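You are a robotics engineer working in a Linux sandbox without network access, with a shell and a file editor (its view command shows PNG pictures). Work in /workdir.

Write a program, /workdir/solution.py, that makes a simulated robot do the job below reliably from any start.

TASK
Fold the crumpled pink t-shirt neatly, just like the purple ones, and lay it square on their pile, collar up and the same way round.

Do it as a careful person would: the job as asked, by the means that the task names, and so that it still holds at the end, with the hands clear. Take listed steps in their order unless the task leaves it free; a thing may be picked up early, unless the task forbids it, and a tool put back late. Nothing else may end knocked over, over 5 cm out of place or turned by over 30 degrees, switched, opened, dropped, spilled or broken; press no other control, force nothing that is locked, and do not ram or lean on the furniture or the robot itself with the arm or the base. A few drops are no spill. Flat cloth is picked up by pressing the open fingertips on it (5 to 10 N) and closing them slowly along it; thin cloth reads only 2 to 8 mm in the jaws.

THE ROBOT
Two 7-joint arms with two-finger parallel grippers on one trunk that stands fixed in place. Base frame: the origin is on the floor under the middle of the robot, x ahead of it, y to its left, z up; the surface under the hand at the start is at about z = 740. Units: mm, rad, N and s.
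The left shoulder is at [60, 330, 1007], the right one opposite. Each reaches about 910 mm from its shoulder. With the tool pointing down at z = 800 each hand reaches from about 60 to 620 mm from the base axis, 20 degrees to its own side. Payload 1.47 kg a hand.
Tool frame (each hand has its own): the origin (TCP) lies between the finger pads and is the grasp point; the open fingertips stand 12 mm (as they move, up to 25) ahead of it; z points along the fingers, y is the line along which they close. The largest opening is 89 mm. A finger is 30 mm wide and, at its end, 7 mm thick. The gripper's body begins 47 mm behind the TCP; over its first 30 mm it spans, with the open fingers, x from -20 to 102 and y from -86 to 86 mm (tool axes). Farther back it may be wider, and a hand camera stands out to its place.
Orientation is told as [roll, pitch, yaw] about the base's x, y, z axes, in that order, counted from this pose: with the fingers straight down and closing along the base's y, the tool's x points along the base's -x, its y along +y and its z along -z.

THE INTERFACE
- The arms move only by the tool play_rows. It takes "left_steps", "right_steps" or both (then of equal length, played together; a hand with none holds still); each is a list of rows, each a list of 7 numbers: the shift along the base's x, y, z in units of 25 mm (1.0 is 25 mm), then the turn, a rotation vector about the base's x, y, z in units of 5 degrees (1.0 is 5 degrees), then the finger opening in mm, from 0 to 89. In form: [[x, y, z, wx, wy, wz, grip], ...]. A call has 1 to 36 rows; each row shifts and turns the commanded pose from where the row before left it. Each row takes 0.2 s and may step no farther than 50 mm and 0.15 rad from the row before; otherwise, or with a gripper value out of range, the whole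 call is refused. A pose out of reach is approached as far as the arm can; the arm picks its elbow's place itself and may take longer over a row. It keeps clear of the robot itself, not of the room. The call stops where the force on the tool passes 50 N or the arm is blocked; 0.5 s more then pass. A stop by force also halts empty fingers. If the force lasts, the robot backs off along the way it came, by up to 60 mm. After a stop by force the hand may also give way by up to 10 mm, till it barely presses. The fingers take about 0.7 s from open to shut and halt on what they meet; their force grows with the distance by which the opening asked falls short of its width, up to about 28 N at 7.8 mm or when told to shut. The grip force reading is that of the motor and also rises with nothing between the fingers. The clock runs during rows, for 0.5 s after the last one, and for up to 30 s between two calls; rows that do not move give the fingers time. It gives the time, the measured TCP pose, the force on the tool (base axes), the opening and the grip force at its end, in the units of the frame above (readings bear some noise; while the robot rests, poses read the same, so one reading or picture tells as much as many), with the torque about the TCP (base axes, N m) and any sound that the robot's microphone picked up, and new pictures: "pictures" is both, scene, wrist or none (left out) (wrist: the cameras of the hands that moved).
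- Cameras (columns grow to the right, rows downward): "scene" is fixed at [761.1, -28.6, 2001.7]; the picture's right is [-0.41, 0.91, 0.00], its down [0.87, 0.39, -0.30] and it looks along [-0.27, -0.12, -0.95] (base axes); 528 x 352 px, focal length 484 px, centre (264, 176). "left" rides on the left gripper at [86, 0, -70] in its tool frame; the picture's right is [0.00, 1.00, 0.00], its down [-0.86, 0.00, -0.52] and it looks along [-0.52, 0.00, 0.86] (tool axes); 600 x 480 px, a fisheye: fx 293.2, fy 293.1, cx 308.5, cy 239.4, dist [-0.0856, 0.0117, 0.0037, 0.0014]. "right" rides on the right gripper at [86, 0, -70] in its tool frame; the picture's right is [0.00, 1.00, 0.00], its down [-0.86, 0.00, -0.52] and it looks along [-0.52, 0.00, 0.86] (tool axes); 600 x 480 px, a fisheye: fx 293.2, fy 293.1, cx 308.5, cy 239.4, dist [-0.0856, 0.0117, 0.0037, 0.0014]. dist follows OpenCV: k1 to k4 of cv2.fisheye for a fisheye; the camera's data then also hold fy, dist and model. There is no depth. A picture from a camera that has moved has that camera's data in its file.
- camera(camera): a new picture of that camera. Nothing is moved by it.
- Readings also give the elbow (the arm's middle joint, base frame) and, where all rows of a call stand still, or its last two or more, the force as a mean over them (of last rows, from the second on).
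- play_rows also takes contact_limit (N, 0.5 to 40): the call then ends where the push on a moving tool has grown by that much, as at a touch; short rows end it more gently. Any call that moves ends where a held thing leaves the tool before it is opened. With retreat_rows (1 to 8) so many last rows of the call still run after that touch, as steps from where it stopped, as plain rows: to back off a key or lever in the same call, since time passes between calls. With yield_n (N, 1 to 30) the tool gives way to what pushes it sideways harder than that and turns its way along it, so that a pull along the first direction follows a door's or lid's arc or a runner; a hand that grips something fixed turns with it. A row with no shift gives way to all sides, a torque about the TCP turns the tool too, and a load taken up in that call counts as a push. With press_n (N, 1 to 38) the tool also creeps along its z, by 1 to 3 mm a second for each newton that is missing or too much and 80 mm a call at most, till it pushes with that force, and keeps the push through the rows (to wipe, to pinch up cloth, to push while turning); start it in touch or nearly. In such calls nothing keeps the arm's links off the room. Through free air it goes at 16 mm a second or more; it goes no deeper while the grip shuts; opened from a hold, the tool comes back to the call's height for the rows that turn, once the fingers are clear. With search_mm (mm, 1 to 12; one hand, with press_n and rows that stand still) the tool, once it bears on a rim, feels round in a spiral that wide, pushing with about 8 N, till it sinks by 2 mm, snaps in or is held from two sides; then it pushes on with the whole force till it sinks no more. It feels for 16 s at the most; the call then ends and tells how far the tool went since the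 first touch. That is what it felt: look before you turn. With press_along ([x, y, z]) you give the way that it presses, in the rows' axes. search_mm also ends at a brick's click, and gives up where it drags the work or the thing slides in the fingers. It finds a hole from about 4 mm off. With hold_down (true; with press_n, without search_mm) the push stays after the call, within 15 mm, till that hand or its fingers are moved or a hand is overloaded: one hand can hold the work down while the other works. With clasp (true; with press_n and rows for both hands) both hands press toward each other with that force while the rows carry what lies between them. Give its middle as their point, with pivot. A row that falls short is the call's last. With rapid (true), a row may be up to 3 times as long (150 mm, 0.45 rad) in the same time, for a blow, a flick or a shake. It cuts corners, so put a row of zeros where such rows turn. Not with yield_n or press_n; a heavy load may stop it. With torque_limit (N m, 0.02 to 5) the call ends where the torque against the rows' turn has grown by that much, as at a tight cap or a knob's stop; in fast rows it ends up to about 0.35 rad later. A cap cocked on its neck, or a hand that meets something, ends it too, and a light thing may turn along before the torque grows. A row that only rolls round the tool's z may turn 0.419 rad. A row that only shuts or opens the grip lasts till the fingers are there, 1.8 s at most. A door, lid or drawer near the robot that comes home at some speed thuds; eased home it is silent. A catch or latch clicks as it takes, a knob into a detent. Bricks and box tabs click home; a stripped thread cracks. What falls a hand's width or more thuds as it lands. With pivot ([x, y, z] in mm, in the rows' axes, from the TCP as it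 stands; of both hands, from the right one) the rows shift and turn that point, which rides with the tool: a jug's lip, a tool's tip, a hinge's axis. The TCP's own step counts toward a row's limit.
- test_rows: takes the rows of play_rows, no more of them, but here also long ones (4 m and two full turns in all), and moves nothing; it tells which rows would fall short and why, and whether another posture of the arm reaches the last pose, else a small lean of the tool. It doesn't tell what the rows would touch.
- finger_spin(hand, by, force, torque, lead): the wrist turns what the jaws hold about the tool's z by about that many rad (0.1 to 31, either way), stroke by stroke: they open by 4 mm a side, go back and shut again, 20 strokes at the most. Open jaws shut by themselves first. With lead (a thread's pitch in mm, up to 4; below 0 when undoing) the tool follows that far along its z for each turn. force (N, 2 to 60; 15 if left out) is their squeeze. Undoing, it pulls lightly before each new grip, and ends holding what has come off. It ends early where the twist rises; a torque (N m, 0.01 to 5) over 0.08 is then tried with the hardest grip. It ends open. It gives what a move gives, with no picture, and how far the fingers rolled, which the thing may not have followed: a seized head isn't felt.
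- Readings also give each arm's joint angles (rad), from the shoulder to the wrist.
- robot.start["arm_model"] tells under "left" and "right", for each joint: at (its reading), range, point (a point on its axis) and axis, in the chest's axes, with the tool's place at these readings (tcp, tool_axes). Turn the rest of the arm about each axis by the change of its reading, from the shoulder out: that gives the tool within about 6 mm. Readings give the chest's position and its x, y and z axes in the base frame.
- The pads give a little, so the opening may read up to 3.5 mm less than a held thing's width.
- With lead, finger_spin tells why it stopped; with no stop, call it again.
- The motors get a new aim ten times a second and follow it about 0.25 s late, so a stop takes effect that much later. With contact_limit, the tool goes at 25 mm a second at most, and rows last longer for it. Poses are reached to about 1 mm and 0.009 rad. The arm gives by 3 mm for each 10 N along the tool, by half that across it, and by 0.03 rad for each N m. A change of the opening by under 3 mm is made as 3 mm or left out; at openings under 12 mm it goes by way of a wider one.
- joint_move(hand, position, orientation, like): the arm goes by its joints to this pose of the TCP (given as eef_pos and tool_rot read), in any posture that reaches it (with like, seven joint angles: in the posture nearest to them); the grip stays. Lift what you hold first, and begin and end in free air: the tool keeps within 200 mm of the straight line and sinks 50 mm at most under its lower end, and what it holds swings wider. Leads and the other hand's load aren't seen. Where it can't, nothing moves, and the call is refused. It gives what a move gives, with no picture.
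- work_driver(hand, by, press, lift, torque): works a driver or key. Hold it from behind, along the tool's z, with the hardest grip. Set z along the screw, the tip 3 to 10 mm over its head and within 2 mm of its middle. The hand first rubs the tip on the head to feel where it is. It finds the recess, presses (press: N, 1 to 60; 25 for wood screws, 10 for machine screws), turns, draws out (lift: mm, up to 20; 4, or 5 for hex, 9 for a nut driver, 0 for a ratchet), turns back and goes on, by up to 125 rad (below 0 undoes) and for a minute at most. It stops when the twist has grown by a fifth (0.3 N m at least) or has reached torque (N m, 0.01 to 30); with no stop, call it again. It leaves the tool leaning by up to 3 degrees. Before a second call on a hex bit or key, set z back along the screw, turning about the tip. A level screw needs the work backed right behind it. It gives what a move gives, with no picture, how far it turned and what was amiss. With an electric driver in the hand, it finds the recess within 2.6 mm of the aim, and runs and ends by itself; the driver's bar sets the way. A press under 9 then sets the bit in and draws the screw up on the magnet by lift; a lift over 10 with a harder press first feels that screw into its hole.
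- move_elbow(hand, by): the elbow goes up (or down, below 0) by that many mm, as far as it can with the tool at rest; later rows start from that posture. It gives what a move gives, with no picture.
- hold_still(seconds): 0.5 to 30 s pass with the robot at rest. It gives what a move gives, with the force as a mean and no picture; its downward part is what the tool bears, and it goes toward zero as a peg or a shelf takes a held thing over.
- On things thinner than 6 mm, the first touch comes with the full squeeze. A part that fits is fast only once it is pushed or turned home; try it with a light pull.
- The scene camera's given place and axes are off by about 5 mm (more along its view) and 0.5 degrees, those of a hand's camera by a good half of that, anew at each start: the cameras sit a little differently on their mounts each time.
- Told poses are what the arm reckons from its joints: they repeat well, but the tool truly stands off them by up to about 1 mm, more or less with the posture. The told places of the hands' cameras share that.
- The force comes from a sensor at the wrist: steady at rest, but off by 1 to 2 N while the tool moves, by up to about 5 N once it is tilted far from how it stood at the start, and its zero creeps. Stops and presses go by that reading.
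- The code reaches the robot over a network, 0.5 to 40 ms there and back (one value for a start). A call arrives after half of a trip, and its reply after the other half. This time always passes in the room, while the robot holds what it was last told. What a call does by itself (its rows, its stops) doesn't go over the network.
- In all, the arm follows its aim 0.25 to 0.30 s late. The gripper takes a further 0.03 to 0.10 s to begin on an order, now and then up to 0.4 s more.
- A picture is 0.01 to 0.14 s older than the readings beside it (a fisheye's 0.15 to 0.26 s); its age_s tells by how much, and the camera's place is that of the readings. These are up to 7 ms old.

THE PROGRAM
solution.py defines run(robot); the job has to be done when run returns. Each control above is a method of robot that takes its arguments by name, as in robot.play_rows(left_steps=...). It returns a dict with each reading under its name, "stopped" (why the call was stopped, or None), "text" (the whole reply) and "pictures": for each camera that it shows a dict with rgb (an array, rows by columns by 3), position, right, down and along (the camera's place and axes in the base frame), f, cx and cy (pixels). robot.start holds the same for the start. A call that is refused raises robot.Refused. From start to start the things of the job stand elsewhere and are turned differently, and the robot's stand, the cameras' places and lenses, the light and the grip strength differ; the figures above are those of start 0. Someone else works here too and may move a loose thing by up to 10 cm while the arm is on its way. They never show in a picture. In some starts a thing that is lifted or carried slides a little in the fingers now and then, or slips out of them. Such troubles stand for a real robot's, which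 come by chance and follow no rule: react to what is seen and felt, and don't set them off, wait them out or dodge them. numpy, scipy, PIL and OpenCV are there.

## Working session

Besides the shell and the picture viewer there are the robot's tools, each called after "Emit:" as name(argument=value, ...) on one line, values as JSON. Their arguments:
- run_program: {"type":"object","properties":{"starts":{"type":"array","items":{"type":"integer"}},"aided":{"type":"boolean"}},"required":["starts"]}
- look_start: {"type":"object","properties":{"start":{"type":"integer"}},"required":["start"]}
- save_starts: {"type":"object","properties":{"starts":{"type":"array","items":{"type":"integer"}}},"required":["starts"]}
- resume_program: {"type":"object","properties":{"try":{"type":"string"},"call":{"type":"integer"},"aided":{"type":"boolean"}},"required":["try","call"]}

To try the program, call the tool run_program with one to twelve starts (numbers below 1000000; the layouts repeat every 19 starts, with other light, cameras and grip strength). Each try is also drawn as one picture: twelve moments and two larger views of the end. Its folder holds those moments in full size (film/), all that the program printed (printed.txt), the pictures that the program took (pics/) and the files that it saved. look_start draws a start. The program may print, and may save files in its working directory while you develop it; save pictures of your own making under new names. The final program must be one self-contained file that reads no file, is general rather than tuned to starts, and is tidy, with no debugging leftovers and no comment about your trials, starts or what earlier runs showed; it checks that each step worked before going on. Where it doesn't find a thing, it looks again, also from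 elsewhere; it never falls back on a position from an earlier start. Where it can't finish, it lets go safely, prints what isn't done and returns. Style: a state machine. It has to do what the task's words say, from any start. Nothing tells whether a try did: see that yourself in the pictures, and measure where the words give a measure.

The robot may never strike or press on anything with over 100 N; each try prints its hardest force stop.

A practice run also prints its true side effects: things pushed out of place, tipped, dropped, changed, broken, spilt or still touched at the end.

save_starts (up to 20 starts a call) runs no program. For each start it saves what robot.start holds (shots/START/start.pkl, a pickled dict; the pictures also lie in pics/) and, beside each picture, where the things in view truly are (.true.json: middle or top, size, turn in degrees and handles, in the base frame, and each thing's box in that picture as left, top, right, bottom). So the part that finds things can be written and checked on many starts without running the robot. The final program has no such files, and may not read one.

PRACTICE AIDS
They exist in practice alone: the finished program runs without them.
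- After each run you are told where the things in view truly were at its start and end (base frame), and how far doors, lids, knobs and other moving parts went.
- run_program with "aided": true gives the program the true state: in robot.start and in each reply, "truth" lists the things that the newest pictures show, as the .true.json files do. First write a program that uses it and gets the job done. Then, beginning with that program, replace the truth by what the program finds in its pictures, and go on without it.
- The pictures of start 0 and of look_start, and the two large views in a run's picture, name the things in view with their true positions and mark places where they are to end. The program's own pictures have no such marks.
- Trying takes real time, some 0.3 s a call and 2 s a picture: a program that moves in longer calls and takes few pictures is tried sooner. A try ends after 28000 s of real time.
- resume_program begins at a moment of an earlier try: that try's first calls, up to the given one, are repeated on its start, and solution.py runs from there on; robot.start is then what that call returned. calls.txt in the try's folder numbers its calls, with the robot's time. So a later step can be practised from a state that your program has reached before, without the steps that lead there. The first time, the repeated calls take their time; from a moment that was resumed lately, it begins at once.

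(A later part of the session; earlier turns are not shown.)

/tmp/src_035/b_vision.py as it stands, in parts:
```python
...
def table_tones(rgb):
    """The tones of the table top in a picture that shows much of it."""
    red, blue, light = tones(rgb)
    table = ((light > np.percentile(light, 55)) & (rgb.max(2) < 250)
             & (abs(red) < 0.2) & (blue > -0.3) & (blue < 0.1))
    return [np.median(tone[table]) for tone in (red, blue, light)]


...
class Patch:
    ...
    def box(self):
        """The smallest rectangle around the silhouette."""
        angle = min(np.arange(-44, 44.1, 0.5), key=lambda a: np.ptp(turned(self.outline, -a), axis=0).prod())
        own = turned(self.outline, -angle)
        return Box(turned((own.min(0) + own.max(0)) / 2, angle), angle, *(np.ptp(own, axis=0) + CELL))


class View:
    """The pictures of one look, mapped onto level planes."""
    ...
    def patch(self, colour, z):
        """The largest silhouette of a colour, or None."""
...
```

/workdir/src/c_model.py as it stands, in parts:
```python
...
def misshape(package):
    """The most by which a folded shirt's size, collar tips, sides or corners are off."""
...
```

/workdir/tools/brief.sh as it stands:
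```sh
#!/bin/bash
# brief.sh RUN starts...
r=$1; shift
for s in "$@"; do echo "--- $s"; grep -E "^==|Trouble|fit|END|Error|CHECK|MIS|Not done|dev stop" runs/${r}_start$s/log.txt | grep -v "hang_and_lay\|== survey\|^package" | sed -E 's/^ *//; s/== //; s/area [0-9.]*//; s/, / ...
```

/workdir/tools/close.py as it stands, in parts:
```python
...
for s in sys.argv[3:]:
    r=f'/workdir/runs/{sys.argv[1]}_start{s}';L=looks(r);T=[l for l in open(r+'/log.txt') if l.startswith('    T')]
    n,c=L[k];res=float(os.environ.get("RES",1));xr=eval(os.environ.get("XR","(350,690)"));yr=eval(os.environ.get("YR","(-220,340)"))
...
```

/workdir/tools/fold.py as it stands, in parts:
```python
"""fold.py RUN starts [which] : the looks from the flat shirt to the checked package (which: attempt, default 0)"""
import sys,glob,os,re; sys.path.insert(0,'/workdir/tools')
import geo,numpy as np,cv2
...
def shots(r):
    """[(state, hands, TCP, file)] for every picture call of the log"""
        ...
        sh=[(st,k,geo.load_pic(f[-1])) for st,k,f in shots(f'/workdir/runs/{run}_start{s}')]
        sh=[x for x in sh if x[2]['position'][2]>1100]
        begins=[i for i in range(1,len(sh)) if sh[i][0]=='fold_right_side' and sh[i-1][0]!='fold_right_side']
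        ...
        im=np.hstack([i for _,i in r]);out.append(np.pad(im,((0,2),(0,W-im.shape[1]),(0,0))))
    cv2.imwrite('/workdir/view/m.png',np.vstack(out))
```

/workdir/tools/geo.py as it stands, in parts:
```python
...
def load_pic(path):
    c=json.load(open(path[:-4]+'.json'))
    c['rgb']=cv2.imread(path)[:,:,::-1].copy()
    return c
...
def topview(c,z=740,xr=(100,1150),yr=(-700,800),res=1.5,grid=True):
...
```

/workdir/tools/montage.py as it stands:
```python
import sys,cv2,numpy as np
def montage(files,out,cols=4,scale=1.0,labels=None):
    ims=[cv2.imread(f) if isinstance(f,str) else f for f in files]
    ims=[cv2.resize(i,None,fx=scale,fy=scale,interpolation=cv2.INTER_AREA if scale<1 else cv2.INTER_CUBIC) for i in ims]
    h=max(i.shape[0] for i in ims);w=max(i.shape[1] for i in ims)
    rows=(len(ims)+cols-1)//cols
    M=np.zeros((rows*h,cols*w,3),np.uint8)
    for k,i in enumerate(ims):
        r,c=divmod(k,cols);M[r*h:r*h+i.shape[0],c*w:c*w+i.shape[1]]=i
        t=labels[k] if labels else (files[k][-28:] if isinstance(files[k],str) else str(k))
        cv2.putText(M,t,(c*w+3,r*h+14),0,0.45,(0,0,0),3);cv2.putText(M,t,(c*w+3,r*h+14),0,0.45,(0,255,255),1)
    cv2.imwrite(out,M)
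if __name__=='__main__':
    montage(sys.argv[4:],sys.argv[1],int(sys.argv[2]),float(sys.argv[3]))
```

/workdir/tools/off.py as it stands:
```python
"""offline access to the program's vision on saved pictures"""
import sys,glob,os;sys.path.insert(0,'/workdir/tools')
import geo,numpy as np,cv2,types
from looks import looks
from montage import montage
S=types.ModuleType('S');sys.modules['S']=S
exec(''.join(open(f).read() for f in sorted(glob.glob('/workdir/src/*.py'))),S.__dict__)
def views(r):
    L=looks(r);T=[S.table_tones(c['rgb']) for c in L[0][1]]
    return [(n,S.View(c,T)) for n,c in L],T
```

```bash
cd /workdir; tools/brief.sh 036 54 53 51 56 47 39 45 52 48 50 55 49 | cut -c1-1500
```

```text
--- 54
get_ready|hang_up|stretch|[358,2,115,2,6,9,17] |spread|[180 flat 5,21,32,24] |spread|[181 flat 5,14,35,14] |spread|[182 flat 5,9,13,46] |spread|[182 flat 3,10,8,27] |fold_right_side|fold_left_side|turn_hem_back|draw_pile|lay_hem_on_pile|fold_collar_over|check_stack|MIS 18 size 222 206 tips [-17,12] fill 89|CHECK  [[-7,14],[-1,6]] neat True|return_pile|follow_pile|MIS 18 size 220 206 tips [-18,5] fill 90|return_pile|follow_pile|MIS 19 size 222 207 tips [-15,0] fill 89|return_pile|finish|END t 355 real 2017 edge 220 collar 300 cy 0|

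--- 53
get_ready|hang_up|stretch|[356,1,137,2,8,7,15] |spread|[177 flat 5,11,23,50] |spread|[178 flat 4,4,20,46] |spread|[179 flat 5,4,20,49] |spread|[182 flat 4,9,6,53] |spread|[181 flat 4,11,14,28] |fold_right_side|fold_left_side|turn_hem_back|draw_pile|lay_hem_on_pile|fold_collar_over|check_stack|MIS 27 size 218 215 tips [-23,-13] fill 88|CHECK  [[-17,21],[5,4]] neat False|take_off|[4,279,0,13,26,237,189] |hang_up|stretch|[27,325,23,4,21,31,14] |hang_up|stretch|[63,297,62,2,12,8,7] |spread|[184 flat 8,29,27,51] |spread|[181 flat 3,4,5,45] |spread|[180 flat 5,8,22,51] |spread|[180 flat 3,6,5,50] |spread|dev stop|END t 570 real 2991 edge 216 collar 300 cy 0|

--- 51
get_ready|hang_up|stretch|[224,134,43,1,9,5,14] |spread|[182 flat 5,50,22,56] |spread|[183 flat 7,51,22,78] |spread|[181 flat 4,15,6,77] |spread|[182 flat 5,14,26,45] |spread|[180 flat 3,13,17,20] |spread|[182 flat 5,16,26,54] |spread|[179 flat 3,6,8,33] |fold_right_side|fold_left_side|turn_hem_back|draw_pile|lay_hem_on_pile|fold_collar_over|check_stack|MIS 50 size 210 192 tips [-30,50] fill 89|CHECK  [[-28,1],[8,1]] neat False|take_off|[10,264,4,13,16,211,185] |hang_up|stretch|[333,171,43,8,7,36,53] |hang_up|stretch|[319,54,-9,11,58,88,93] |hang_up|stretch|[226,131,50,2,6,9,31] |spread|dev stop|END t 587 real 3058 edge 220 collar 300 cy 49|

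--- 56
get_ready|hang_up|stretch|[227,134,37,3,13,11,21] |spread|[176 flat 9,33,20,52] |spread|[179 flat 6,6,32,42] |spread|[182 flat 3,18,12,12] |spread|[182 flat 6,22,13,58] |spread|[181 flat 2,17,8,9] |fold_right_side|fold_left_side|turn_hem_back|draw_pile|lay_hem_on_pile|fold_collar_over|check_stack|MIS 12 size 222 192 tips [-8,-12] fill 92|CHECK  [[-6,8],[-1,-5]] neat True|return_pile|follow_pile|MIS 14 size 223 191 tips [-14,-12] fill 91|return_pile|follow_pile|MIS 15 size 220 192 tips [-15,-15] fill 92|return_pile|finish|END t 393 real 2126 edge 266 collar 300 cy 0|

--- 47
get_ready|hang_up|stretch|[225,135,40,2,14,11,19] |spread|[179 flat 4,9,9,48] |spread|[180 flat 6,5,29,51] |spread|[180 flat 2,11,9,12] |fold_right_side|fold_left_side|turn_hem_back|draw_pile|lay_hem_on_pile|fold_collar_over|check_stack|MIS 8 size 220 192 tips [-2,-2] fill 92|CHECK  [[-6,3],[-4,-1]] neat True|return_pile|follow_pile|MIS 10 size 218 192 tips [-6,-2] fill 92|return_pile|follow_pile|MIS 7 size 224 194 tips [-7,1] fill 90|return_pile|finish|END t 330 real 1805 edge 270 collar 300 cy 43|

--- 39
get_ready|hang_up|stretch|[236,125,54,5,48,26,15] |spread|[182 flat 8,18,14,84] |spread|[183 flat 4,16,13,42] |spread|[178 flat 2,9,9,19] |fold_right_side|fold_left_side|turn_hem_back|draw_pile|lay_hem_on_pile|fold_collar_over|check_stack|MIS 15 size 219 190 tips [-15,-7] fill 88|CHECK  [[-8,6],[-4,-4]] neat True|return_pile|follow_pile|MIS 11 size 219 190 tips [-11,-4] fill 88|return_pile|follow_pile|MIS 11 size 221 191 tips [-11,-7] fill 88|return_pile|finish|END t 345 real 1945 edge 272 collar 302 cy 90|

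--- 45
get_ready|hang_up|stretch|[220,138,12,6,31,35,31] |spread|[174 flat 5,26,8,43] |spread|[184 flat 4,17,7,38] |spread|[182 flat 3,11,7,19] |fold_right_side|fold_left_side|turn_hem_back|draw_pile|lay_hem_on_pile|fold_collar_over|check_stack|MIS 16 size 220 204 tips [-3,3] fill 88|CHECK  [[-15,8],[5,7]] neat True|return_pile|follow_pile|MIS 18 size 218 206 tips [-7,-1] fill 88|return_pile|follow_pile|MIS 20 size 220 208 tips [-6,-2] fill 88|return_pile|finish|END t 346 real 1930 edge 266 collar 300 cy 90|

--- 52
get_ready|hang_up|stretch|[227,133,41,2,12,20,22] |spread|[167 flat 5,15,26,25] |spread|[181 flat 4,8,5,35] |spread|[182 flat 1,12,5,11] |fold_right_side|fold_left_side|turn_hem_back|draw_pile|lay_hem_on_pile|fold_collar_over|check_stack|MIS 36 size 208 196 tips [-28,36] fill 91|CHECK  [[-19,9],[-1,-3]] neat False|take_off|[164,259,10,14,14,286,247] |hang_up|stretch|[288,90,0,11,56,111,31] |hang_up|stretch|[139,222,85,2,7,8,19] |spread|[179 flat 7,13,14,63] |spread|[182 flat 6,11,9,69] |spread|[180 flat 2,10,6,27] |fold_right_side|fold_left_side|turn_hem_back|draw_pile|lay_hem_on_pile|fold_collar_over|check_stack|MIS 35 size 225 199 tips [-28,17] fill 78|CHECK  [[-3,2],[-2,7]] neat False|take_off|dev stop|END t 642 real 3270 edge 320 collar 350 cy 0|

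--- 48
get_ready|hang_up|stretch|[225,130,55,2,17,12,15] |spread|[168 flat 10,24,31,78] |spread|[179 flat 5,8,6,55] |spread|[182 flat 2,8,6,33] |spread|[180 flat 4,8,5,38] |spread|[180 flat 2,10,8,8] |fold_right_side|fold_left_side|turn_hem_back|draw_pile|lay_hem_on_pile|fold_collar_over|check_stack|MIS 15 size 213 193 tips [-4,-6] fill 91|CHECK  [[-15,5],[-2,-2]] neat True|return_pile|follow_pile|MIS 18 size 210 195 tips [-7,-5] fill 91|return_pile|follow_pile|MIS 14 size 214 194 tips [-9,-7] fill 91|return_pile|finish|END t 375 real 2122 edge 314 collar 344 cy 45|

--- 50
get_ready|hang_up|stretch|[221,137,20,4,17,20,18] |spread|[169 flat 6,14,25,38] |spread|[179 flat 4,9,5,44] |spread|[179 flat 2,6,4,42] |spread|[180 flat 4,7,5,48] |spread|[181 flat 3,9,10,45] |spread|[180 flat 4,8,5,49] |spread|[181 flat 2,6,6,21] |fold_right_side|fold_left_side|turn_hem_back|draw_pile|lay_hem_on_pile|fold_collar_over|check_stack|MIS 16 size 228 204 tips [-10,4] fill 87|CHECK  [[13,11],[-18,6]] neat True|return_pile|follow_pile|MIS 20 size 220 208 tips [-16,-4] fill 87|return_pile|follow_pile|MIS 19 size 216 207 tips [-13,-7] fill 88|return_pile|finish|END t 438 real 2450 edge 320 collar 350 cy 44|

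--- 55
get_ready|hang_up|stretch|[228,134,43,2,18,13,18] |spread|[182 flat 6,29,7,64] |spread|[183 flat 4,9,6,52] |spread|[180 flat 3,5,6,30] |spread|[182 flat 5,8,5,46] |spread|[177 flat 2,7,6,28] |fold_right_side|fold_left_side|turn_hem_back|draw_pile|Trouble: the pile does not come along|let_go|take_off|Trouble: the pile does not come along|let_go|take_off|Trouble: the pile does not come along|let_go|take_off|Trouble: the pile does not come along|let_go|take_off|Trouble: the pile does not come along|let_go|dev stop|END t 610 real 2287 edge 320 collar 350 cy 90|

--- 49
get_ready|hang_up|stretch|[223,133,57,1,7,8,10] |spread|[184 flat 5,10,14,44] |spread|[177 flat 4,12,10,45] |spread|[181 flat 2,10,8,11] |fold_right_side|fold_left_side|turn_hem_back|draw_pile|lay_hem_on_pile|fold_collar_over|check_stack|MIS 27 size 209 215 tips [-25,5] fill 83|CHECK  [[5,3],[-23,25]] neat False|take_off|[89,282,-3,17,54,257,230] |hang_up|stretch|[219,144,57,8,11,100,132] |hang_up|stretch|[141,220,40,2,8,9,15] |spread|[179 flat 7,10,8,83] |spread|[180 flat 6,5,16,71] |spread|[185 flat 3,13,13,12] |spread|[180 flat 4,11,7,47] |spread|[178 flat 2,7,7,26] |fold_right_side|fold_left_side|turn_hem_back|draw_pile|lay_hem_on_pile|fold_collar_over|check_stack|MIS 20 size 212 208 tips [-12,0] fill 86|CHECK  [[-8,5],[-10,13]] neat True|return_pile|follow_pile|MIS 20 size 212 208 tips [-6,-5] fill 86|return_pile|follow_pile|MIS 23 size 217 211 tips [-8,-7] fill 85|return_pile|finish|Not done: the pile is not back in its place.|END t 803 real 3915 edge 318 collar 348 cy 90|
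```

```bash
cd /workdir && cat > tools/packs.py <<'EOF'
"""packs.py RUN starts [first|last|all] : packages at check_stack and at the last look"""
import sys;sys.path.insert(0,'/workdir/tools')
from off import *
from fold import shots
ims=[];lab=[];mode=sys.argv[3] if len(sys.argv)>3 else 'all'
for s in sys.argv[2].split(','):
    run=f'/workdir/runs/{sys.argv[1]}_start{s}'
    sh=shots(run);first=[f for st,k,F in sh for f in F if 'right' in f and geo.load_pic(f)['position'][2]>1100][0]
    T=S.table_tones(geo.load_pic(first)['rgb'])
    C=[x for x in sh if x[0]=='check_stack'];L=[x for x in sh if x[0]=='follow_pile'][-1:]
    for st,k,F in {'first':C,'last':L,'all':C+L}[mode]:
        c=geo.load_pic(F[-1]);v=S.View([c],[T]);p=v.patch('pink',S.PACKAGE_TOP)
        if p is None: continue
        b=p.box();x,y=b.centre;im=geo.topview(c,z=S.PACKAGE_TOP,xr=(x-150,x+150),yr=(y-140,y+140),res=0.9)
        ims.append(im[:332,:310]);lab.append(f'{s} {k} {st[:5]} {S.misshape(p):.0f}')
montage(ims,'/workdir/view/m.png',min(6,len(ims)),1,lab)
EOF
python tools/packs.py 036 54,53,51,56,47,39,45,52,48,50,55,49
```

```text
(no output)
```

View /workdir/view/m.png

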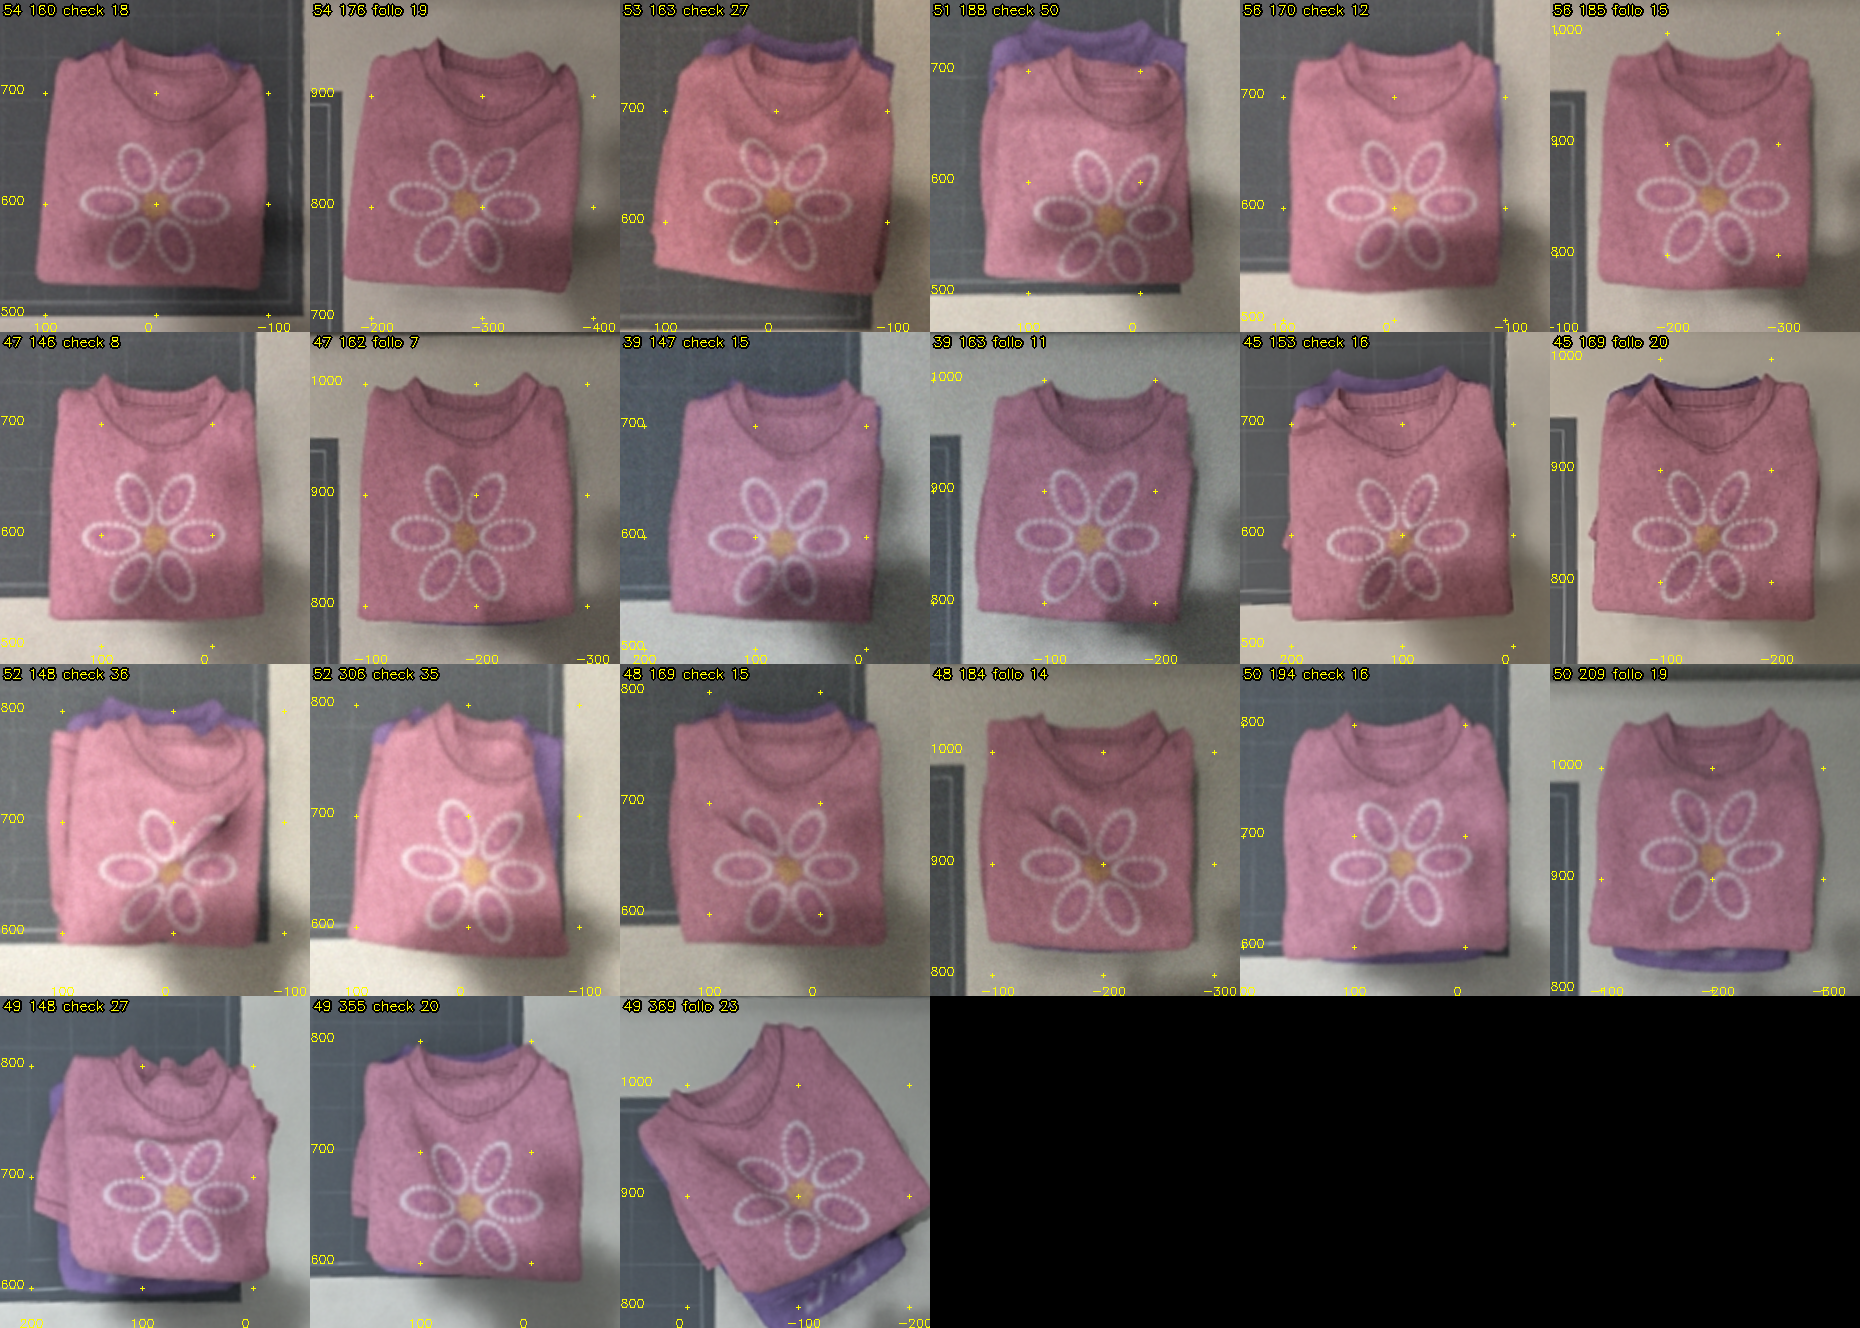

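```bash
cd /workdir && sed -n '/== draw_pile/,/== let_go/p' runs/036_start55/log.txt | grep -v "    T " | sed -E 's/\.0//g; s/, /,/g' | cut -c1-230 | head -70
```

```text
== draw_pile
#98 t=248.5 n=4 dt=1.5 real=1  L[515,340,1120,180,0,0] F[0.7,0.2,0.5] w88.4 e[93,340,1303] q[0.5,-0.1,-0.5,1.7,-0,1.5,0] R[514,-160,1120,180,0,0] F[-0.1,-0.1,-0.1] w88.7 e[118,-298,1297] q[1.1,0.1,-0.8,1.5,0,1.6,0.3]
#99 t=250.1 n=0 dt=1.6 real=2  R[515,-160,1120,180,0,0] F[-0.1,0,0] w88.7 e[122,-307,1297] q[0.4,0,-0,1.5,0,1.6,0.4]
#100 t=251.2 n=3 dt=1.1 real=1  L[500,400,1220,180,0,0] F[0.4,0.6,-0.3] w88.4 e[121,336,1298] q[0.4,0,-0.6,1.3,0,1.8,-0.2]
#101 t=253.3 n=7 dt=2.1 real=4 PIC R[760,-142,1100,180,30,0] F[-0.9,-0.5,0.8] w88.7 e[242,-269,1235] q[0.3,0.5,-0.1,1.2,-0.1,1,0.3]
    P [([941,-144,792],-90),([947,-150,771],-89),([950,-146,750],-91)]
   box [ 940. -143.] 0 218 180 fill 0.93
#102 t=255.7 n=9 dt=2.4 real=2  R[885,-142,832,180,55,0] F[-1.6,-0.9,1.3] w78.9 e[332,-227,1071] q[0.4,1.2,-0.4,1.1,-0.3,-0,0.8]
#103 t=262.2 n=30 dt=6.5 real=19  R[645,88,819,176,40,-1] F[1.7,-2.4,9.7] w79.6 e[179,-103,1158] q[1.2,0.9,-0.7,1.6,-0.1,0.3,1.1]
#104 t=263.3 n=3 dt=1.1 real=3  R[640,90,890,176,40,0] F[-1.2,-0.7,0.5] w78.9 e[167,-125,1195] q[1.2,0.7,-0.7,1.6,-0.2,0.4,1]
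#105 t=265.5 n=8 dt=2.2 real=3  L[515,340,1120,180,0,0] F[0.7,0.3,-0.3] w88.4 e[94,339,1303] q[0.5,-0.1,-0.4,1.7,-0,1.5,0] R[514,-161,1119,180,0,0] F[-0.2,0,-0.4] w78.9 e[117,-301,1298] q[1,0,-0.6,1.6,0,1.5,0.3]
#106 t=266.8 n=0 dt=1.3 real=2  L[515,340,1120,180,0,0] F[0.2,0.6,-0.2] w88.4 e[94,331,1303] q[-0,-0.1,-0,1.7,-0,1.5,-0]
#107 t=267.5 n=1 dt=0.7 real=1  L[515,340,1120,180,0,0] F[0.2,0.5,-0.2] w88.4 e[94,331,1303] q[-0,-0.1,-0,1.7,-0,1.5,-0] R[515,-161,1120,180,0,0] F[0,0.1,-0.2] w78.9 e[119,-300,1297] q[1,0.1,-0.6,1.5,0,1.6,0.3]
#108 t=269 n=0 dt=1.5 real=2  R[515,-160,1120,180,0,0] F[0.1,-0.1,-0.2] w78.9 e[120,-304,1297] q[0.6,0,-0.3,1.5,0,1.6,0.3]
#109 t=270.1 n=3 dt=1.1 real=1  L[500,400,1219,180,0,-1] F[0.7,-0.1,-0.6] w88.4 e[121,339,1298] q[-0.1,0,-0.1,1.3,0,1.8,-0.2]
#110 t=272.8 n=7 dt=2.7 real=4 PIC R[626,79,1167,180,26,5] F[-1,-0.4,0.4] w88.7 e[210,-192,1224] q[0.8,0.6,-0.2,0.8,-0.1,1.3,0.7]
    P [([707,58,792],-113),([706,51,771],-111),([713,56,750],-114)]
   box [707.3  58.1] -20.5 225 183 fill 0.9
#111 t=275.6 n=10 dt=2.8 real=3  R[707,58,832,160,45,0] F[-1.3,-0.5,2.2] w78.9 e[227,-131,1153] q[1,0.9,-0.5,1.5,-0.5,0.2,1.5]
#112 t=278.9 n=14 dt=3.3 real=10  R[702,81,822,175,46,0] F[-2.2,-2.6,4.7] w79.6 e[228,-123,1140] q[1,1,-0.5,1.4,-0.5,0.3,1.4]
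#113 t=280.2 n=3 dt=1.3 real=3  R[702,82,900,175,46,0] F[-1.4,-0.9,0.8] w78.9 e[217,-144,1178] q[1,0.8,-0.5,1.4,-0.5,0.4,1.3]
#114 t=280.9 n=1 dt=0.7 real=1  L[500,400,1220,180,0,0] F[0.7,0.2,-0.1] w88.4 e[121,339,1298] q[-0.1,0,-0.1,1.3,0,1.8,-0.2]
#115 t=283 n=7 dt=2.1 real=3 PIC R[626,80,1167,180,26,6] F[-0.6,-0.4,0] w88.7 e[211,-195,1225] q[0.8,0.6,-0.1,0.8,-0.1,1.3,0.7]
    P [([709,66,792],-112),([708,58,771],-111),([715,62,750],-113)]
   box [709.8  65.5] -20.5 224 184 fill 0.9
#116 t=285.6 n=10 dt=2.6 real=3  R[710,65,833,159,46,0] F[-1.7,-0.6,1.8] w79.6 e[232,-134,1151] q[0.9,0.9,-0.5,1.5,-0.6,0.2,1.6]
#117 t=288.7 n=13 dt=3.1 real=8  R[701,80,822,175,46,0] F[-0.9,-2.6,3.2] w80.1 e[232,-129,1144] q[1,0.9,-0.5,1.4,-0.7,0.3,1.4]
#118 t=290 n=3 dt=1.3 real=3  R[701,82,900,175,46,0] F[-1.7,-0.8,0.8] w79.6 e[221,-151,1181] q[0.9,0.8,-0.4,1.4,-0.6,0.4,1.3]
#119 t=290.7 n=1 dt=0.7 real=1  L[500,400,1220,180,0,0] F[0.7,0,0.1] w88.4 e[121,339,1298] q[-0.1,0,-0.1,1.3,0,1.8,-0.2]
#120 t=292.8 n=7 dt=2.1 real=3 PIC R[625,79,1166,180,26,6] F[-1.2,-0.4,0.1] w88.1 e[214,-198,1225] q[0.7,0.6,-0.1,0.8,-0.2,1.3,0.7]
    P [([708,70,792],-112),([708,61,771],-110),([715,66,750],-113)]
   box [709.8  69.4] -20.5 224 185 fill 0.9
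#121 t=295.6 n=10 dt=2.8 real=3  R[710,70,832,160,46,0] F[-1.1,-0.3,2.2] w78.9 e[237,-138,1150] q[0.9,0.9,-0.4,1.4,-0.7,0.3,1.7]
#122 t=298.7 n=13 dt=3.1 real=9  R[701,80,821,175,46,0] F[-1.5,-1.7,4.2] w79.2 e[239,-137,1146] q[0.9,0.9,-0.4,1.4,-0.7,0.3,1.5]
#123 t=300 n=3 dt=1.3 real=3  R[701,81,900,175,46,0] F[-1.5,-1,0.9] w78.9 e[227,-159,1184] q[0.9,0.8,-0.3,1.4,-0.7,0.4,1.3]
#124 t=300.7 n=1 dt=0.7 real=1  L[500,401,1220,180,0,0] F[0.7,-0.1,-0.7] w88.4 e[119,339,1299] q[-0.1,0,-0.1,1.3,0,1.8,-0.2]
#125 t=302.8 n=7 dt=2.1 real=3 PIC R[625,79,1166,180,26,6] F[-1.1,-0.2,-0.2] w88.7 e[215,-201,1226] q[0.7,0.6,-0,0.8,-0.2,1.3,0.7]
    P [([708,70,792],-112),([707,62,771],-110),([715,67,750],-113)]
   box [707.8  70. ] -20.5 223 184 fill 0.91
#126 t=305.4 n=10 dt=2.6 real=3  R[708,71,833,159,46,0] F[-1.8,-0.7,1.4] w79.6 e[240,-144,1153] q[0.9,0.9,-0.4,1.4,-0.7,0.3,1.7]
#127 t=308.5 n=13 dt=3.1 real=9  R[701,80,821,176,46,0] F[-2.2,-2.3,4.5] w80.4 e[242,-142,1148] q[0.9,0.9,-0.4,1.4,-0.8,0.3,1.5]
#128 t=310.4 n=3 dt=1.9 real=4  R[699,82,900,176,46,0] F[-1.5,-1,0.8] w79.6 e[230,-162,1185] q[0.8,0.8,-0.3,1.4,-0.7,0.4,1.4]
#129 t=311.2 n=1 dt=0.8 real=1  L[500,400,1220,180,0,0] F[0.9,0.2,-0.4] w88.4 e[121,339,1298] q[-0.1,0,-0.1,1.3,0,1.8,-0.2]
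#130 t=313.2 n=7 dt=2 real=4 PIC R[626,79,1166,180,26,6] F[-1.1,-0.1,-0.1] w87.6 e[219,-201,1223] q[0.7,0.6,0,0.8,-0.2,1.3,0.7]
    P [([708,71,792],-112),([708,63,771],-110),([715,67,750],-113)]
   box [708.5  70.2] -20 223 183 fill 0.91
#131 t=315.9 n=10 dt=2.7 real=4  R[708,71,832,160,46,0] F[-1.6,-0.8,2.3] w79.2 e[244,-148,1154] q[0.9,0.9,-0.4,1.4,-0.8,0.3,1.8]
#132 t=319 n=13 dt=3.1 real=9  R[701,81,821,176,46,-1] F[-1.6,-2.9,4.2] w80.1 e[246,-146,1149] q[0.8,0.9,-0.3,1.4,-0.9,0.3,1.5]
#133 t=320.3 n=3 dt=1.3 real=3  R[700,82,900,176,46,0] F[-1.4,-0.8,0.8] w79.2 e[234,-167,1185] q[0.8,0.8,-0.2,1.4,-0.8,0.4,1.4]
Trouble: the pile does not come along
== let_go
```

```bash
cd /workdir && tac runs/036_start49/log.txt | sed '/== check_stack/q' | tac | sed -E 's/\.0//g; s/, /,/g' | cut -c1-250
```

```text
== check_stack
#303 t=749.4 n=15 dt=4.4 real=3  L[498,399,1221,180,0,0] F[0.1,0,0.2] w27.9 e[120,341,1298] q[-0.4,0,0.2,1.3,-0,1.9,-0.2]
#304 t=753.9 n=16 dt=4.5 real=4 PIC R[616,64,1174,180,23,4] F[0.1,-0.3,0.9] w88.7 e[220,-204,1224] q[0.7,0.6,0.1,0.8,-0.2,1.4,0.7]
    T [[734,74,817],[758,42,822],[665,63,814],[657,156,798]] neck [786,48,804] open 0.26 top 853 corners [[589,-44,832],[774,-32,828],[782,144,812],[613,147,812]]
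    P [([698,59,792],-89),([704,54,771],-88),([707,57,750],-91)]
   box [691.  59.] 0 212 208 fill 0.86
   MIS 20 size 212 208 tips [-12,0] fill 86
   box [691.  59.] 0 212 208 fill 0.86
   CHECK far,left / near,right [[-8,5],[-10,13]] neat True
== return_pile
#305 t=756 n=7 dt=2.1 real=1  R[498,-220,1220,180,0,0] F[0.2,0.4,0.7] w88.7 e[124,-314,1297] q[0.3,0,-0,1.2,0,1.8,0.2]
#306 t=760.9 n=18 dt=4.9 real=3  L[690,204,772,270,0,-19] F[0.2,-0.1,-0.3] w69.5 e[309,340,1171] q[-0.1,0.8,0.3,1.5,0.2,0.8,1.5]
#307 t=762.7 n=6 dt=1.8 real=1  L[690,205,762,270,0,-19] F[-0.8,1,3.9] w69.9 e[312,339,1165] q[-0.1,0.8,0.3,1.5,0.2,0.8,1.5]
#308 t=772.5 n=13 dt=9.8 real=74  L[687,-21,763,271,0,-19] F[0,0.7,0.2] w69.5 e[322,234,1111] q[0.3,1,0.2,1.1,0.2,0.9,1.9]
#309 t=774 n=4 dt=1.5 real=4  L[688,26,896,271,0,-19] F[0.1,-0.2,0.1] w69.5 e[296,268,1178] q[0.2,0.8,0.2,1.2,0.2,1.1,1.9]
== follow_pile
#310 t=777.7 n=12 dt=3.7 real=4  L[498,399,1218,180,0,0] F[0.1,0,0] w69.5 e[118,340,1299] q[-0.3,0,0.1,1.3,-0,1.8,-0.2]
#311 t=779.4 n=5 dt=1.7 real=3 PIC R[616,-135,1172,180,17,0] F[-0.7,-0.4,1.1] w88.7 e[167,-288,1282] q[0.4,0.2,0,1.3,-0.1,1.4,0.4]
    T [[736,-119,817],[758,-151,822],[666,-127,814],[662,-34,798]] neck [787,-146,804] open 0.27 top 853 corners [[586,-231,830],[771,-227,828],[786,-50,813],[617,-41,812]]
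    P [([699,-128,792],-92),([703,-136,771],-91),([706,-134,750],-92)]
   box [ 691.7 -133.9] -2.5 212 208 fill 0.86
   MIS 20 size 212 208 tips [-6,-5] fill 86
   box [ 691.7 -133.9] -2.5 212 208 fill 0.86
== return_pile
#312 t=782.5 n=12 dt=3.1 real=3  R[529,-133,770,181,19,1] F[0,-0.2,0.7] w69.5 e[201,-272,1263] q[0.4,0.4,-0,2.3,-0.6,0.2,0.9]
#313 t=784.3 n=6 dt=1.8 real=2  R[529,-133,763,181,19,1] F[-0.7,-0.5,2] w69.5 e[205,-269,1260] q[0.4,0.4,-0.1,2.3,-0.6,0.1,1]
#314 t=796.1 n=15 dt=11.8 real=110  R[808,-142,770,181,19,1] F[-3.7,-0.4,7.9] w72 e[341,-273,1085] q[0.2,1.1,0.2,1,-0.3,0.7,0.4]
#315 t=797.7 n=4 dt=1.6 real=3  R[760,-143,900,181,19,0] F[-0.1,0,1.2] w69.5 e[290,-285,1190] q[0.2,0.7,0.2,1.3,-0.3,0.8,0.4]
== follow_pile
#316 t=799.2 n=1 dt=1.5 real=1  L[498,400,1221,180,0,0] F[-0.1,0.3,0] w69.5 e[119,340,1299] q[-0.3,0,0.1,1.3,-0,1.9,-0.2]
#317 t=801 n=6 dt=1.8 real=3 PIC R[760,-140,1101,180,30,0] F[-0.4,-0.2,1.1] w88.7 e[248,-285,1233] q[0.2,0.5,0.2,1.1,-0.3,1,0.4]
    T [[955,-44,817],[993,-58,822],[903,-90,815],[847,-15,798]] neck [1013,-38,804] open 0.27 top 853 corners [[814,-45,812],[894,-222,829],[1045,-113,827],[958,41,813]]
    P [([930,-71,792],-57),([934,-79,771],-56),([901,-85,750],-56)]
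   box [930.5 -79.1] 32.5 217 211 fill 0.85
   MIS 23 size 217 211 tips [-8,-7] fill 85
   box [930.5 -79.1] 32.5 217 211 fill 0.85
== return_pile
== finish
#318 t=803 n=7 dt=2 real=2  R[498,-220,1220,180,1,0] F[0.2,-0.3,1.3] w88.7 e[122,-316,1298] q[0.1,0,0.2,1.3,-0,1.8,0.3]
Not done: the pile is not back in its place.
END t 803 real 3915 edge 318 collar 348 cy 90
```

```bash
cd /workdir && for s in 54 56 47 39 45 48 50; do echo "--- $s"; grep -m1 "    P " runs/036_start$s/log.txt; tac runs/036_start$s/log.txt | sed '/== check_stack/q' | tac | grep -E "    P |n=6 dt=1.[789] real=[0-9]+  |dt=([89]|1[0-9])\.|    T " | sed -E 's/\.0//g; s/, /,/g; s/T \[.*\]\] neck/neck/; s/ e\[.*//' | cut -c1-200; done
```

```text
--- 54
    P [([841.0, -293.0, 792.0], -90.0), ([847.0, -299.0, 771.0], -89.0), ([850.0, -295.0, 750.0], -91.0)]
    neck [732,-20,808] open 0.27 top 848 corners [[525,-87,819],[723,-80,826],[731,81,813],[534,107,814]]
    P [([640,-1,792],-91),([645,-9,771],-90),([650,-5,750],-93)]
#129 t=314.5 n=6 dt=1.7 real=2  L[638,142,762,270,0,-19] F[-0.1,0,3.1] w70
#130 t=326.9 n=16 dt=12.4 real=138  L[638,-149,764,270,0,-19] F[0.4,0.6,0.3] w69.6
    neck [736,-282,808] open 0.27 top 848 corners [[526,-342,819],[724,-342,826],[737,-181,812],[542,-148,815]]
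    P [([644,-255,792],-93),([648,-264,771],-92),([650,-263,750],-93)]
#135 t=338.9 n=6 dt=1.7 real=2  R[484,-257,762,180,19,0] F[-2.2,0.1,6.7] w70.4
#136 t=348.8 n=13 dt=9.9 real=115  R[707,-290,764,180,19,0] F[-1.5,0.6,0.5] w69.6
    neck [932,-311,808] open 0.28 top 848 corners [[722,-370,819],[920,-371,826],[934,-210,812],[739,-177,815]]
    P [([841,-293,771],-92),([843,-291,750],-92)]
--- 56
    P [([891.0, -243.0, 792.0], -90.0), ([897.0, -249.0, 771.0], -89.0), ([900.0, -245.0, 750.0], -91.0)]
    neck [737,-11,804] open 0.26 top 844 corners [[530,89,809],[537,-93,815],[733,-86,812],[733,82,817]]
    P [([641,-3,792],-89),([652,-17,771],-89),([655,-13,750],-91)]
#137 t=351.6 n=6 dt=1.8 real=2  L[638,136,762,271,0,-19] F[-1.5,0.8,5] w70.3
#138 t=362.7 n=15 dt=11.1 real=120  L[641,-123,764,270,0,-19] F[-0.5,1.2,0.5] w70
    neck [742,-240,804] open 0.26 top 844 corners [[538,-312,815],[734,-314,812],[741,-146,816],[539,-130,810]]
    P [([646,-222,792],-92),([657,-237,750],-93)]
#143 t=374.5 n=6 dt=1.7 real=1  R[484,-230,763,180,19,0] F[-1.9,-0.6,5.9] w70.3
#144 t=386.1 n=15 dt=11.6 real=115  R[754,-242,764,180,19,0] F[-1.8,0.4,2.1] w70
    neck [979,-250,804] open 0.26 top 844 corners [[776,-323,814],[971,-324,812],[978,-156,815],[775,-141,810]]
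    P [([879,-232,792],-92),([890,-245,750],-91)]
--- 47
    P [([891.0, -194.0, 792.0], -90.0), ([897.0, -200.0, 771.0], -89.0), ([900.0, -196.0, 750.0], -91.0)]
    neck [727,43,804] open 0.27 top 843 corners [[524,145,816],[527,-49,809],[725,-32,815],[728,129,820]]
    P [([630,48,792],-91),([634,41,771],-90),([639,45,750],-93)]
#116 t=287.9 n=6 dt=1.8 real=2  L[635,192,762,270,0,-19] F[-0.1,0,3.3] w70
#117 t=299.3 n=15 dt=11.4 real=127  L[631,-74,764,271,0,-19] F[0.4,0.4,0.3] w70
    neck [731,-192,804] open 0.27 top 843 corners [[527,-89,816],[530,-283,809],[728,-267,815],[731,-106,820]]
    P [([634,-181,792],-91),([638,-189,771],-91),([641,-187,750],-92)]
#122 t=311.7 n=6 dt=1.8 real=2  R[477,-190,762,182,19,0] F[-2.6,-1.7,7.6] w70.8
#123 t=323.7 n=16 dt=12 real=151  R[759,-197,764,182,19,0] F[-1.7,-0.8,2.2] w70
    neck [989,-198,804] open 0.27 top 843 corners [[786,-94,816],[788,-288,808],[986,-273,815],[990,-112,820]]
    P [([888,-187,792],-92),([892,-194,771],-91),([895,-192,750],-91)]
--- 39
    P [([891.0, -144.0, 792.0], -90.0), ([897.0, -150.0, 771.0], -89.0), ([900.0, -146.0, 750.0], -91.0)]
    neck [725,68,805] open 0.26 top 843 corners [[524,-4,820],[722,-6,821],[722,159,815],[531,176,812]]
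    P [([635,77,792],-93),([638,68,771],-91),([644,72,750],-94)]
#117 t=302.8 n=6 dt=1.7 real=2  L[640,219,763,268,-1,-19] F[-1.8,0.7,3.1] w69.9
#118 t=313.3 n=14 dt=10.5 real=113  L[636,-23,764,270,0,-19] F[-0.3,1.1,-0.3] w69.6
    neck [727,-143,805] open 0.27 top 843 corners [[525,-213,820],[724,-218,821],[726,-52,815],[535,-33,813]]
    P [([637,-130,792],-93),([641,-139,771],-92),([644,-137,750],-93)]
#123 t=326.5 n=6 dt=1.8 real=2  R[476,-135,762,180,19,0] F[-2.6,-2.1,6.5] w70.5
#124 t=338.6 n=16 dt=12.1 real=136  R[758,-144,763,180,19,0] F[-0.3,-1,-0.3] w69.6
    neck [982,-155,805] open 0.27 top 842 corners [[780,-223,820],[979,-229,821],[981,-64,814],[791,-44,813]]
    P [([892,-150,771],-93),([895,-147,750],-93)]
--- 45
    P [([891.0, -143.0, 792.0], -90.0), ([897.0, -149.0, 771.0], -89.0), ([900.0, -145.0, 750.0], -91.0)]
    neck [730,111,807] open 0.27 top 842 corners [[528,197,816],[536,3,815],[733,28,817],[717,187,820]]
    P [([648,107,792],-88),([654,103,771],-87),([658,107,750],-90)]
#123 t=304.4 n=6 dt=1.8 real=2  L[640,248,762,272,1,-19] F[-1.2,0.4,3.8] w70.7
#124 t=316.1 n=15 dt=11.7 real=149  L[642,-24,764,271,0,-19] F[-0.3,0.9,1.1] w70.3
    neck [735,-138,807] open 0.27 top 842 corners [[539,-37,816],[533,-231,814],[731,-220,816],[727,-61,821]]
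    P [([652,-131,792],-92),([656,-139,771],-91),([658,-138,750],-92)]
#129 t=328 n=6 dt=1.8 real=2  R[488,-136,762,181,19,0] F[-2.4,-0.7,5.9] w70.7
#130 t=339.4 n=15 dt=11.4 real=135  R[755,-146,764,181,19,1] F[-1.7,0.7,0.9] w70.3
    neck [973,-144,807] open 0.27 top 842 corners [[777,-44,816],[771,-238,815],[969,-227,816],[965,-67,821]]
    P [([886,-138,792],-92),([890,-145,771],-91),([891,-143,750],-91)]
--- 48
    P [([941.0, -194.0, 792.0], -90.0), ([947.0, -200.0, 771.0], -89.0), ([950.0, -196.0, 750.0], -91.0)]
    neck [769,33,814] open 0.26 top 842 corners [[574,122,820],[575,-54,829],[765,-44,821],[767,125,826]]
    P [([686,35,792],-90),([691,29,771],-89),([695,32,750],-92)]
#136 t=332.9 n=6 dt=1.8 real=2  L[681,180,762,271,0,-19] F[-1.5,0.4,3.2] w70.3
#137 t=343.6 n=14 dt=10.7 real=124  L[682,-70,764,270,0,-19] F[-0.6,1.2,1] w70.3
    neck [773,-188,814] open 0.26 top 842 corners [[576,-268,828],[767,-265,822],[775,-97,826],[582,-93,820]]
    P [([690,-179,792],-92),([694,-187,771],-92),([697,-185,750],-93)]
#143 t=368 n=16 dt=11.9 real=112  R[804,-190,764,180,19,0] F[-2.4,0.5,2] w70.3
    neck [1020,-194,814] open 0.26 top 842 corners [[823,-274,828],[1014,-271,822],[1021,-103,826],[829,-99,819]]
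    P [([934,-185,792],-92),([937,-193,771],-92),([940,-191,750],-92)]
--- 50
    P [([941.0, -194.0, 792.0], -90.0), ([947.0, -200.0, 771.0], -89.0), ([950.0, -196.0, 750.0], -91.0)]
    neck [801,63,805] open 0.29 top 843 corners [[591,162,823],[601,-38,812],[794,-19,817],[795,142,814]]
    P [([689,63,792],-90),([698,61,750],-91)]
#158 t=396.5 n=6 dt=1.8 real=2  L[687,203,762,271,0,-19] F[-1.7,1.9,4.4] w70.4
#159 t=408.4 n=16 dt=11.9 real=172  L[689,-76,763,270,0,-19] F[0.3,2.3,0.2] w70
    neck [805,-193,805] open 0.29 top 843 corners [[601,-84,824],[599,-283,812],[794,-275,816],[804,-113,815]]
    P [([694,-183,792],-93),([700,-190,750],-93)]
#164 t=420.1 n=6 dt=1.8 real=2  R[530,-189,762,180,19,0] F[-2.6,-0.8,5.9] w70
#165 t=431.8 n=15 dt=11.7 real=115  R[800,-196,764,180,19,0] F[-1,0.3,1.9] w69.6
    neck [1045,-200,804] open 0.28 top 843 corners [[838,-289,812],[1033,-282,815],[1044,-120,814],[842,-90,824]]
    P [([930,-189,792],-93),([934,-197,771],-92),([936,-196,750],-92)]
```

```bash
cd /workdir && for s in 54 53 51 56 47 39 45 52 48 50 49; do echo "--- $s"; sed -n '/== draw_pile/,/== lay_hem/p' runs/036_start$s/log.txt | grep -E "    P " | sed -E 's/\.0//g; s/, /,/g' | cut -c1-200; done
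```

```text
--- 54
    P [([841,-293,792],-90),([847,-299,771],-89),([850,-295,750],-91)]
    P [([640,-2,792],-91),([645,-9,771],-90),([650,-5,750],-93)]
--- 53
    P [([867,-266,792],-94),([861,-263,771],-89),([864,-258,750],-92)]
    P [([666,-16,792],-97),([658,-15,771],-92),([663,-10,750],-95)]
--- 51
    P [([868,-216,792],-89),([858,-210,771],-89),([860,-204,750],-92)]
    P [([636,40,792],-91),([625,45,771],-90),([630,50,750],-93)]
--- 56
    P [([891,-243,792],-90),([897,-249,771],-89),([900,-245,750],-91)]
    P [([640,-3,792],-90),([652,-17,771],-89),([655,-13,750],-91)]
--- 47
    P [([891,-194,792],-90),([897,-200,771],-89),([900,-196,750],-91)]
    P [([630,48,792],-91),([634,41,771],-90),([639,45,750],-93)]
--- 39
    P [([891,-144,792],-90),([897,-150,771],-89),([900,-146,750],-91)]
    P [([632,76,792],-92),([636,68,771],-91),([641,72,750],-94)]
--- 45
    P [([891,-143,792],-90),([897,-149,771],-89),([900,-145,750],-91)]
    P [([637,104,792],-89),([643,99,771],-88),([647,103,750],-90)]
    P [([644,107,792],-88),([651,103,771],-87),([655,107,750],-90)]
--- 52
    P [([941,-244,792],-90),([947,-250,771],-89),([950,-246,750],-91)]
    P [([704,9,792],-91),([708,1,771],-90),([713,5,750],-93)]
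    P [([946,-230,792],-89),([949,-236,771],-88),([952,-231,750],-91)]
    P [([690,4,792],-95),([690,-6,771],-94),([696,-3,750],-96)]
--- 48
    P [([941,-194,792],-90),([947,-200,771],-89),([950,-196,750],-91)]
    P [([682,35,792],-90),([688,28,771],-89),([691,32,750],-92)]
--- 50
    P [([941,-194,792],-90),([947,-200,771],-89),([950,-196,750],-91)]
    P [([689,63,792],-90),([695,57,771],-89),([698,61,750],-91)]
--- 49
    P [([941,-143,792],-90),([947,-149,771],-89),([950,-145,750],-91)]
    P [([700,94,792],-90),([707,88,771],-89),([710,91,750],-91)]
    P [([946,-143,792],-89),([952,-149,771],-88),([955,-145,750],-91)]
    P [([684,55,792],-94),([687,46,771],-92),([693,49,750],-95)]
    P [([694,60,792],-91),([699,53,771],-90),([703,57,750],-92)]
```

```bash
cd /workdir && for s in 51 53; do grep -E "^==|    P " runs/036_start$s/log.txt | uniq | sed -E 's/\.0//g; s/, /,/g' | grep -B2 "    P " | grep -v hang_and | head -20; done; python tools/fold.py 036 53,51,52,52:1,49
```

```text
== get_ready
== hang_up
    P [([841,-193,792],-90),([847,-199,771],-89),([850,-195,750],-91)]
== stretch
    P [([847,-199,771],-89),([841,-193,792],-90),([850,-195,750],-91)]
--
== survey
== spread
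    P [([841,-193,792],-90),([847,-199,771],-89),([850,-195,750],-91)]
--
== survey
== spread
    P [([841,-193,792],-90),([847,-199,771],-89),([850,-195,750],-91)]
--
== survey
== spread
    P [([842,-195,792],-89),([847,-200,771],-89)]
--
== survey
== spread
== get_ready
== hang_up
    P [([841,-244,792],-90),([847,-250,771],-89),([850,-246,750],-91)]
== stretch
    P [([847,-250,771],-89),([841,-244,792],-90),([850,-246,750],-91)]
--
== survey
== spread
    P [([862,-262,792],-93),([857,-259,771],-89),([860,-254,750],-92)]
--
== survey
== spread
    P [([867,-266,792],-94),([861,-263,771],-89),([864,-258,750],-92)]
--
== survey
== fold_right_side
    P [([867,-266,792],-94),([861,-263,771],-89),([864,-258,750],-92)]
    P [([861,-263,771],-89),([867,-266,792],-94),([864,-258,750],-92)]
== fold_left_side
    P [([861,-263,771],-89),([864,-258,750],-92),([867,-266,792],-94)]
```

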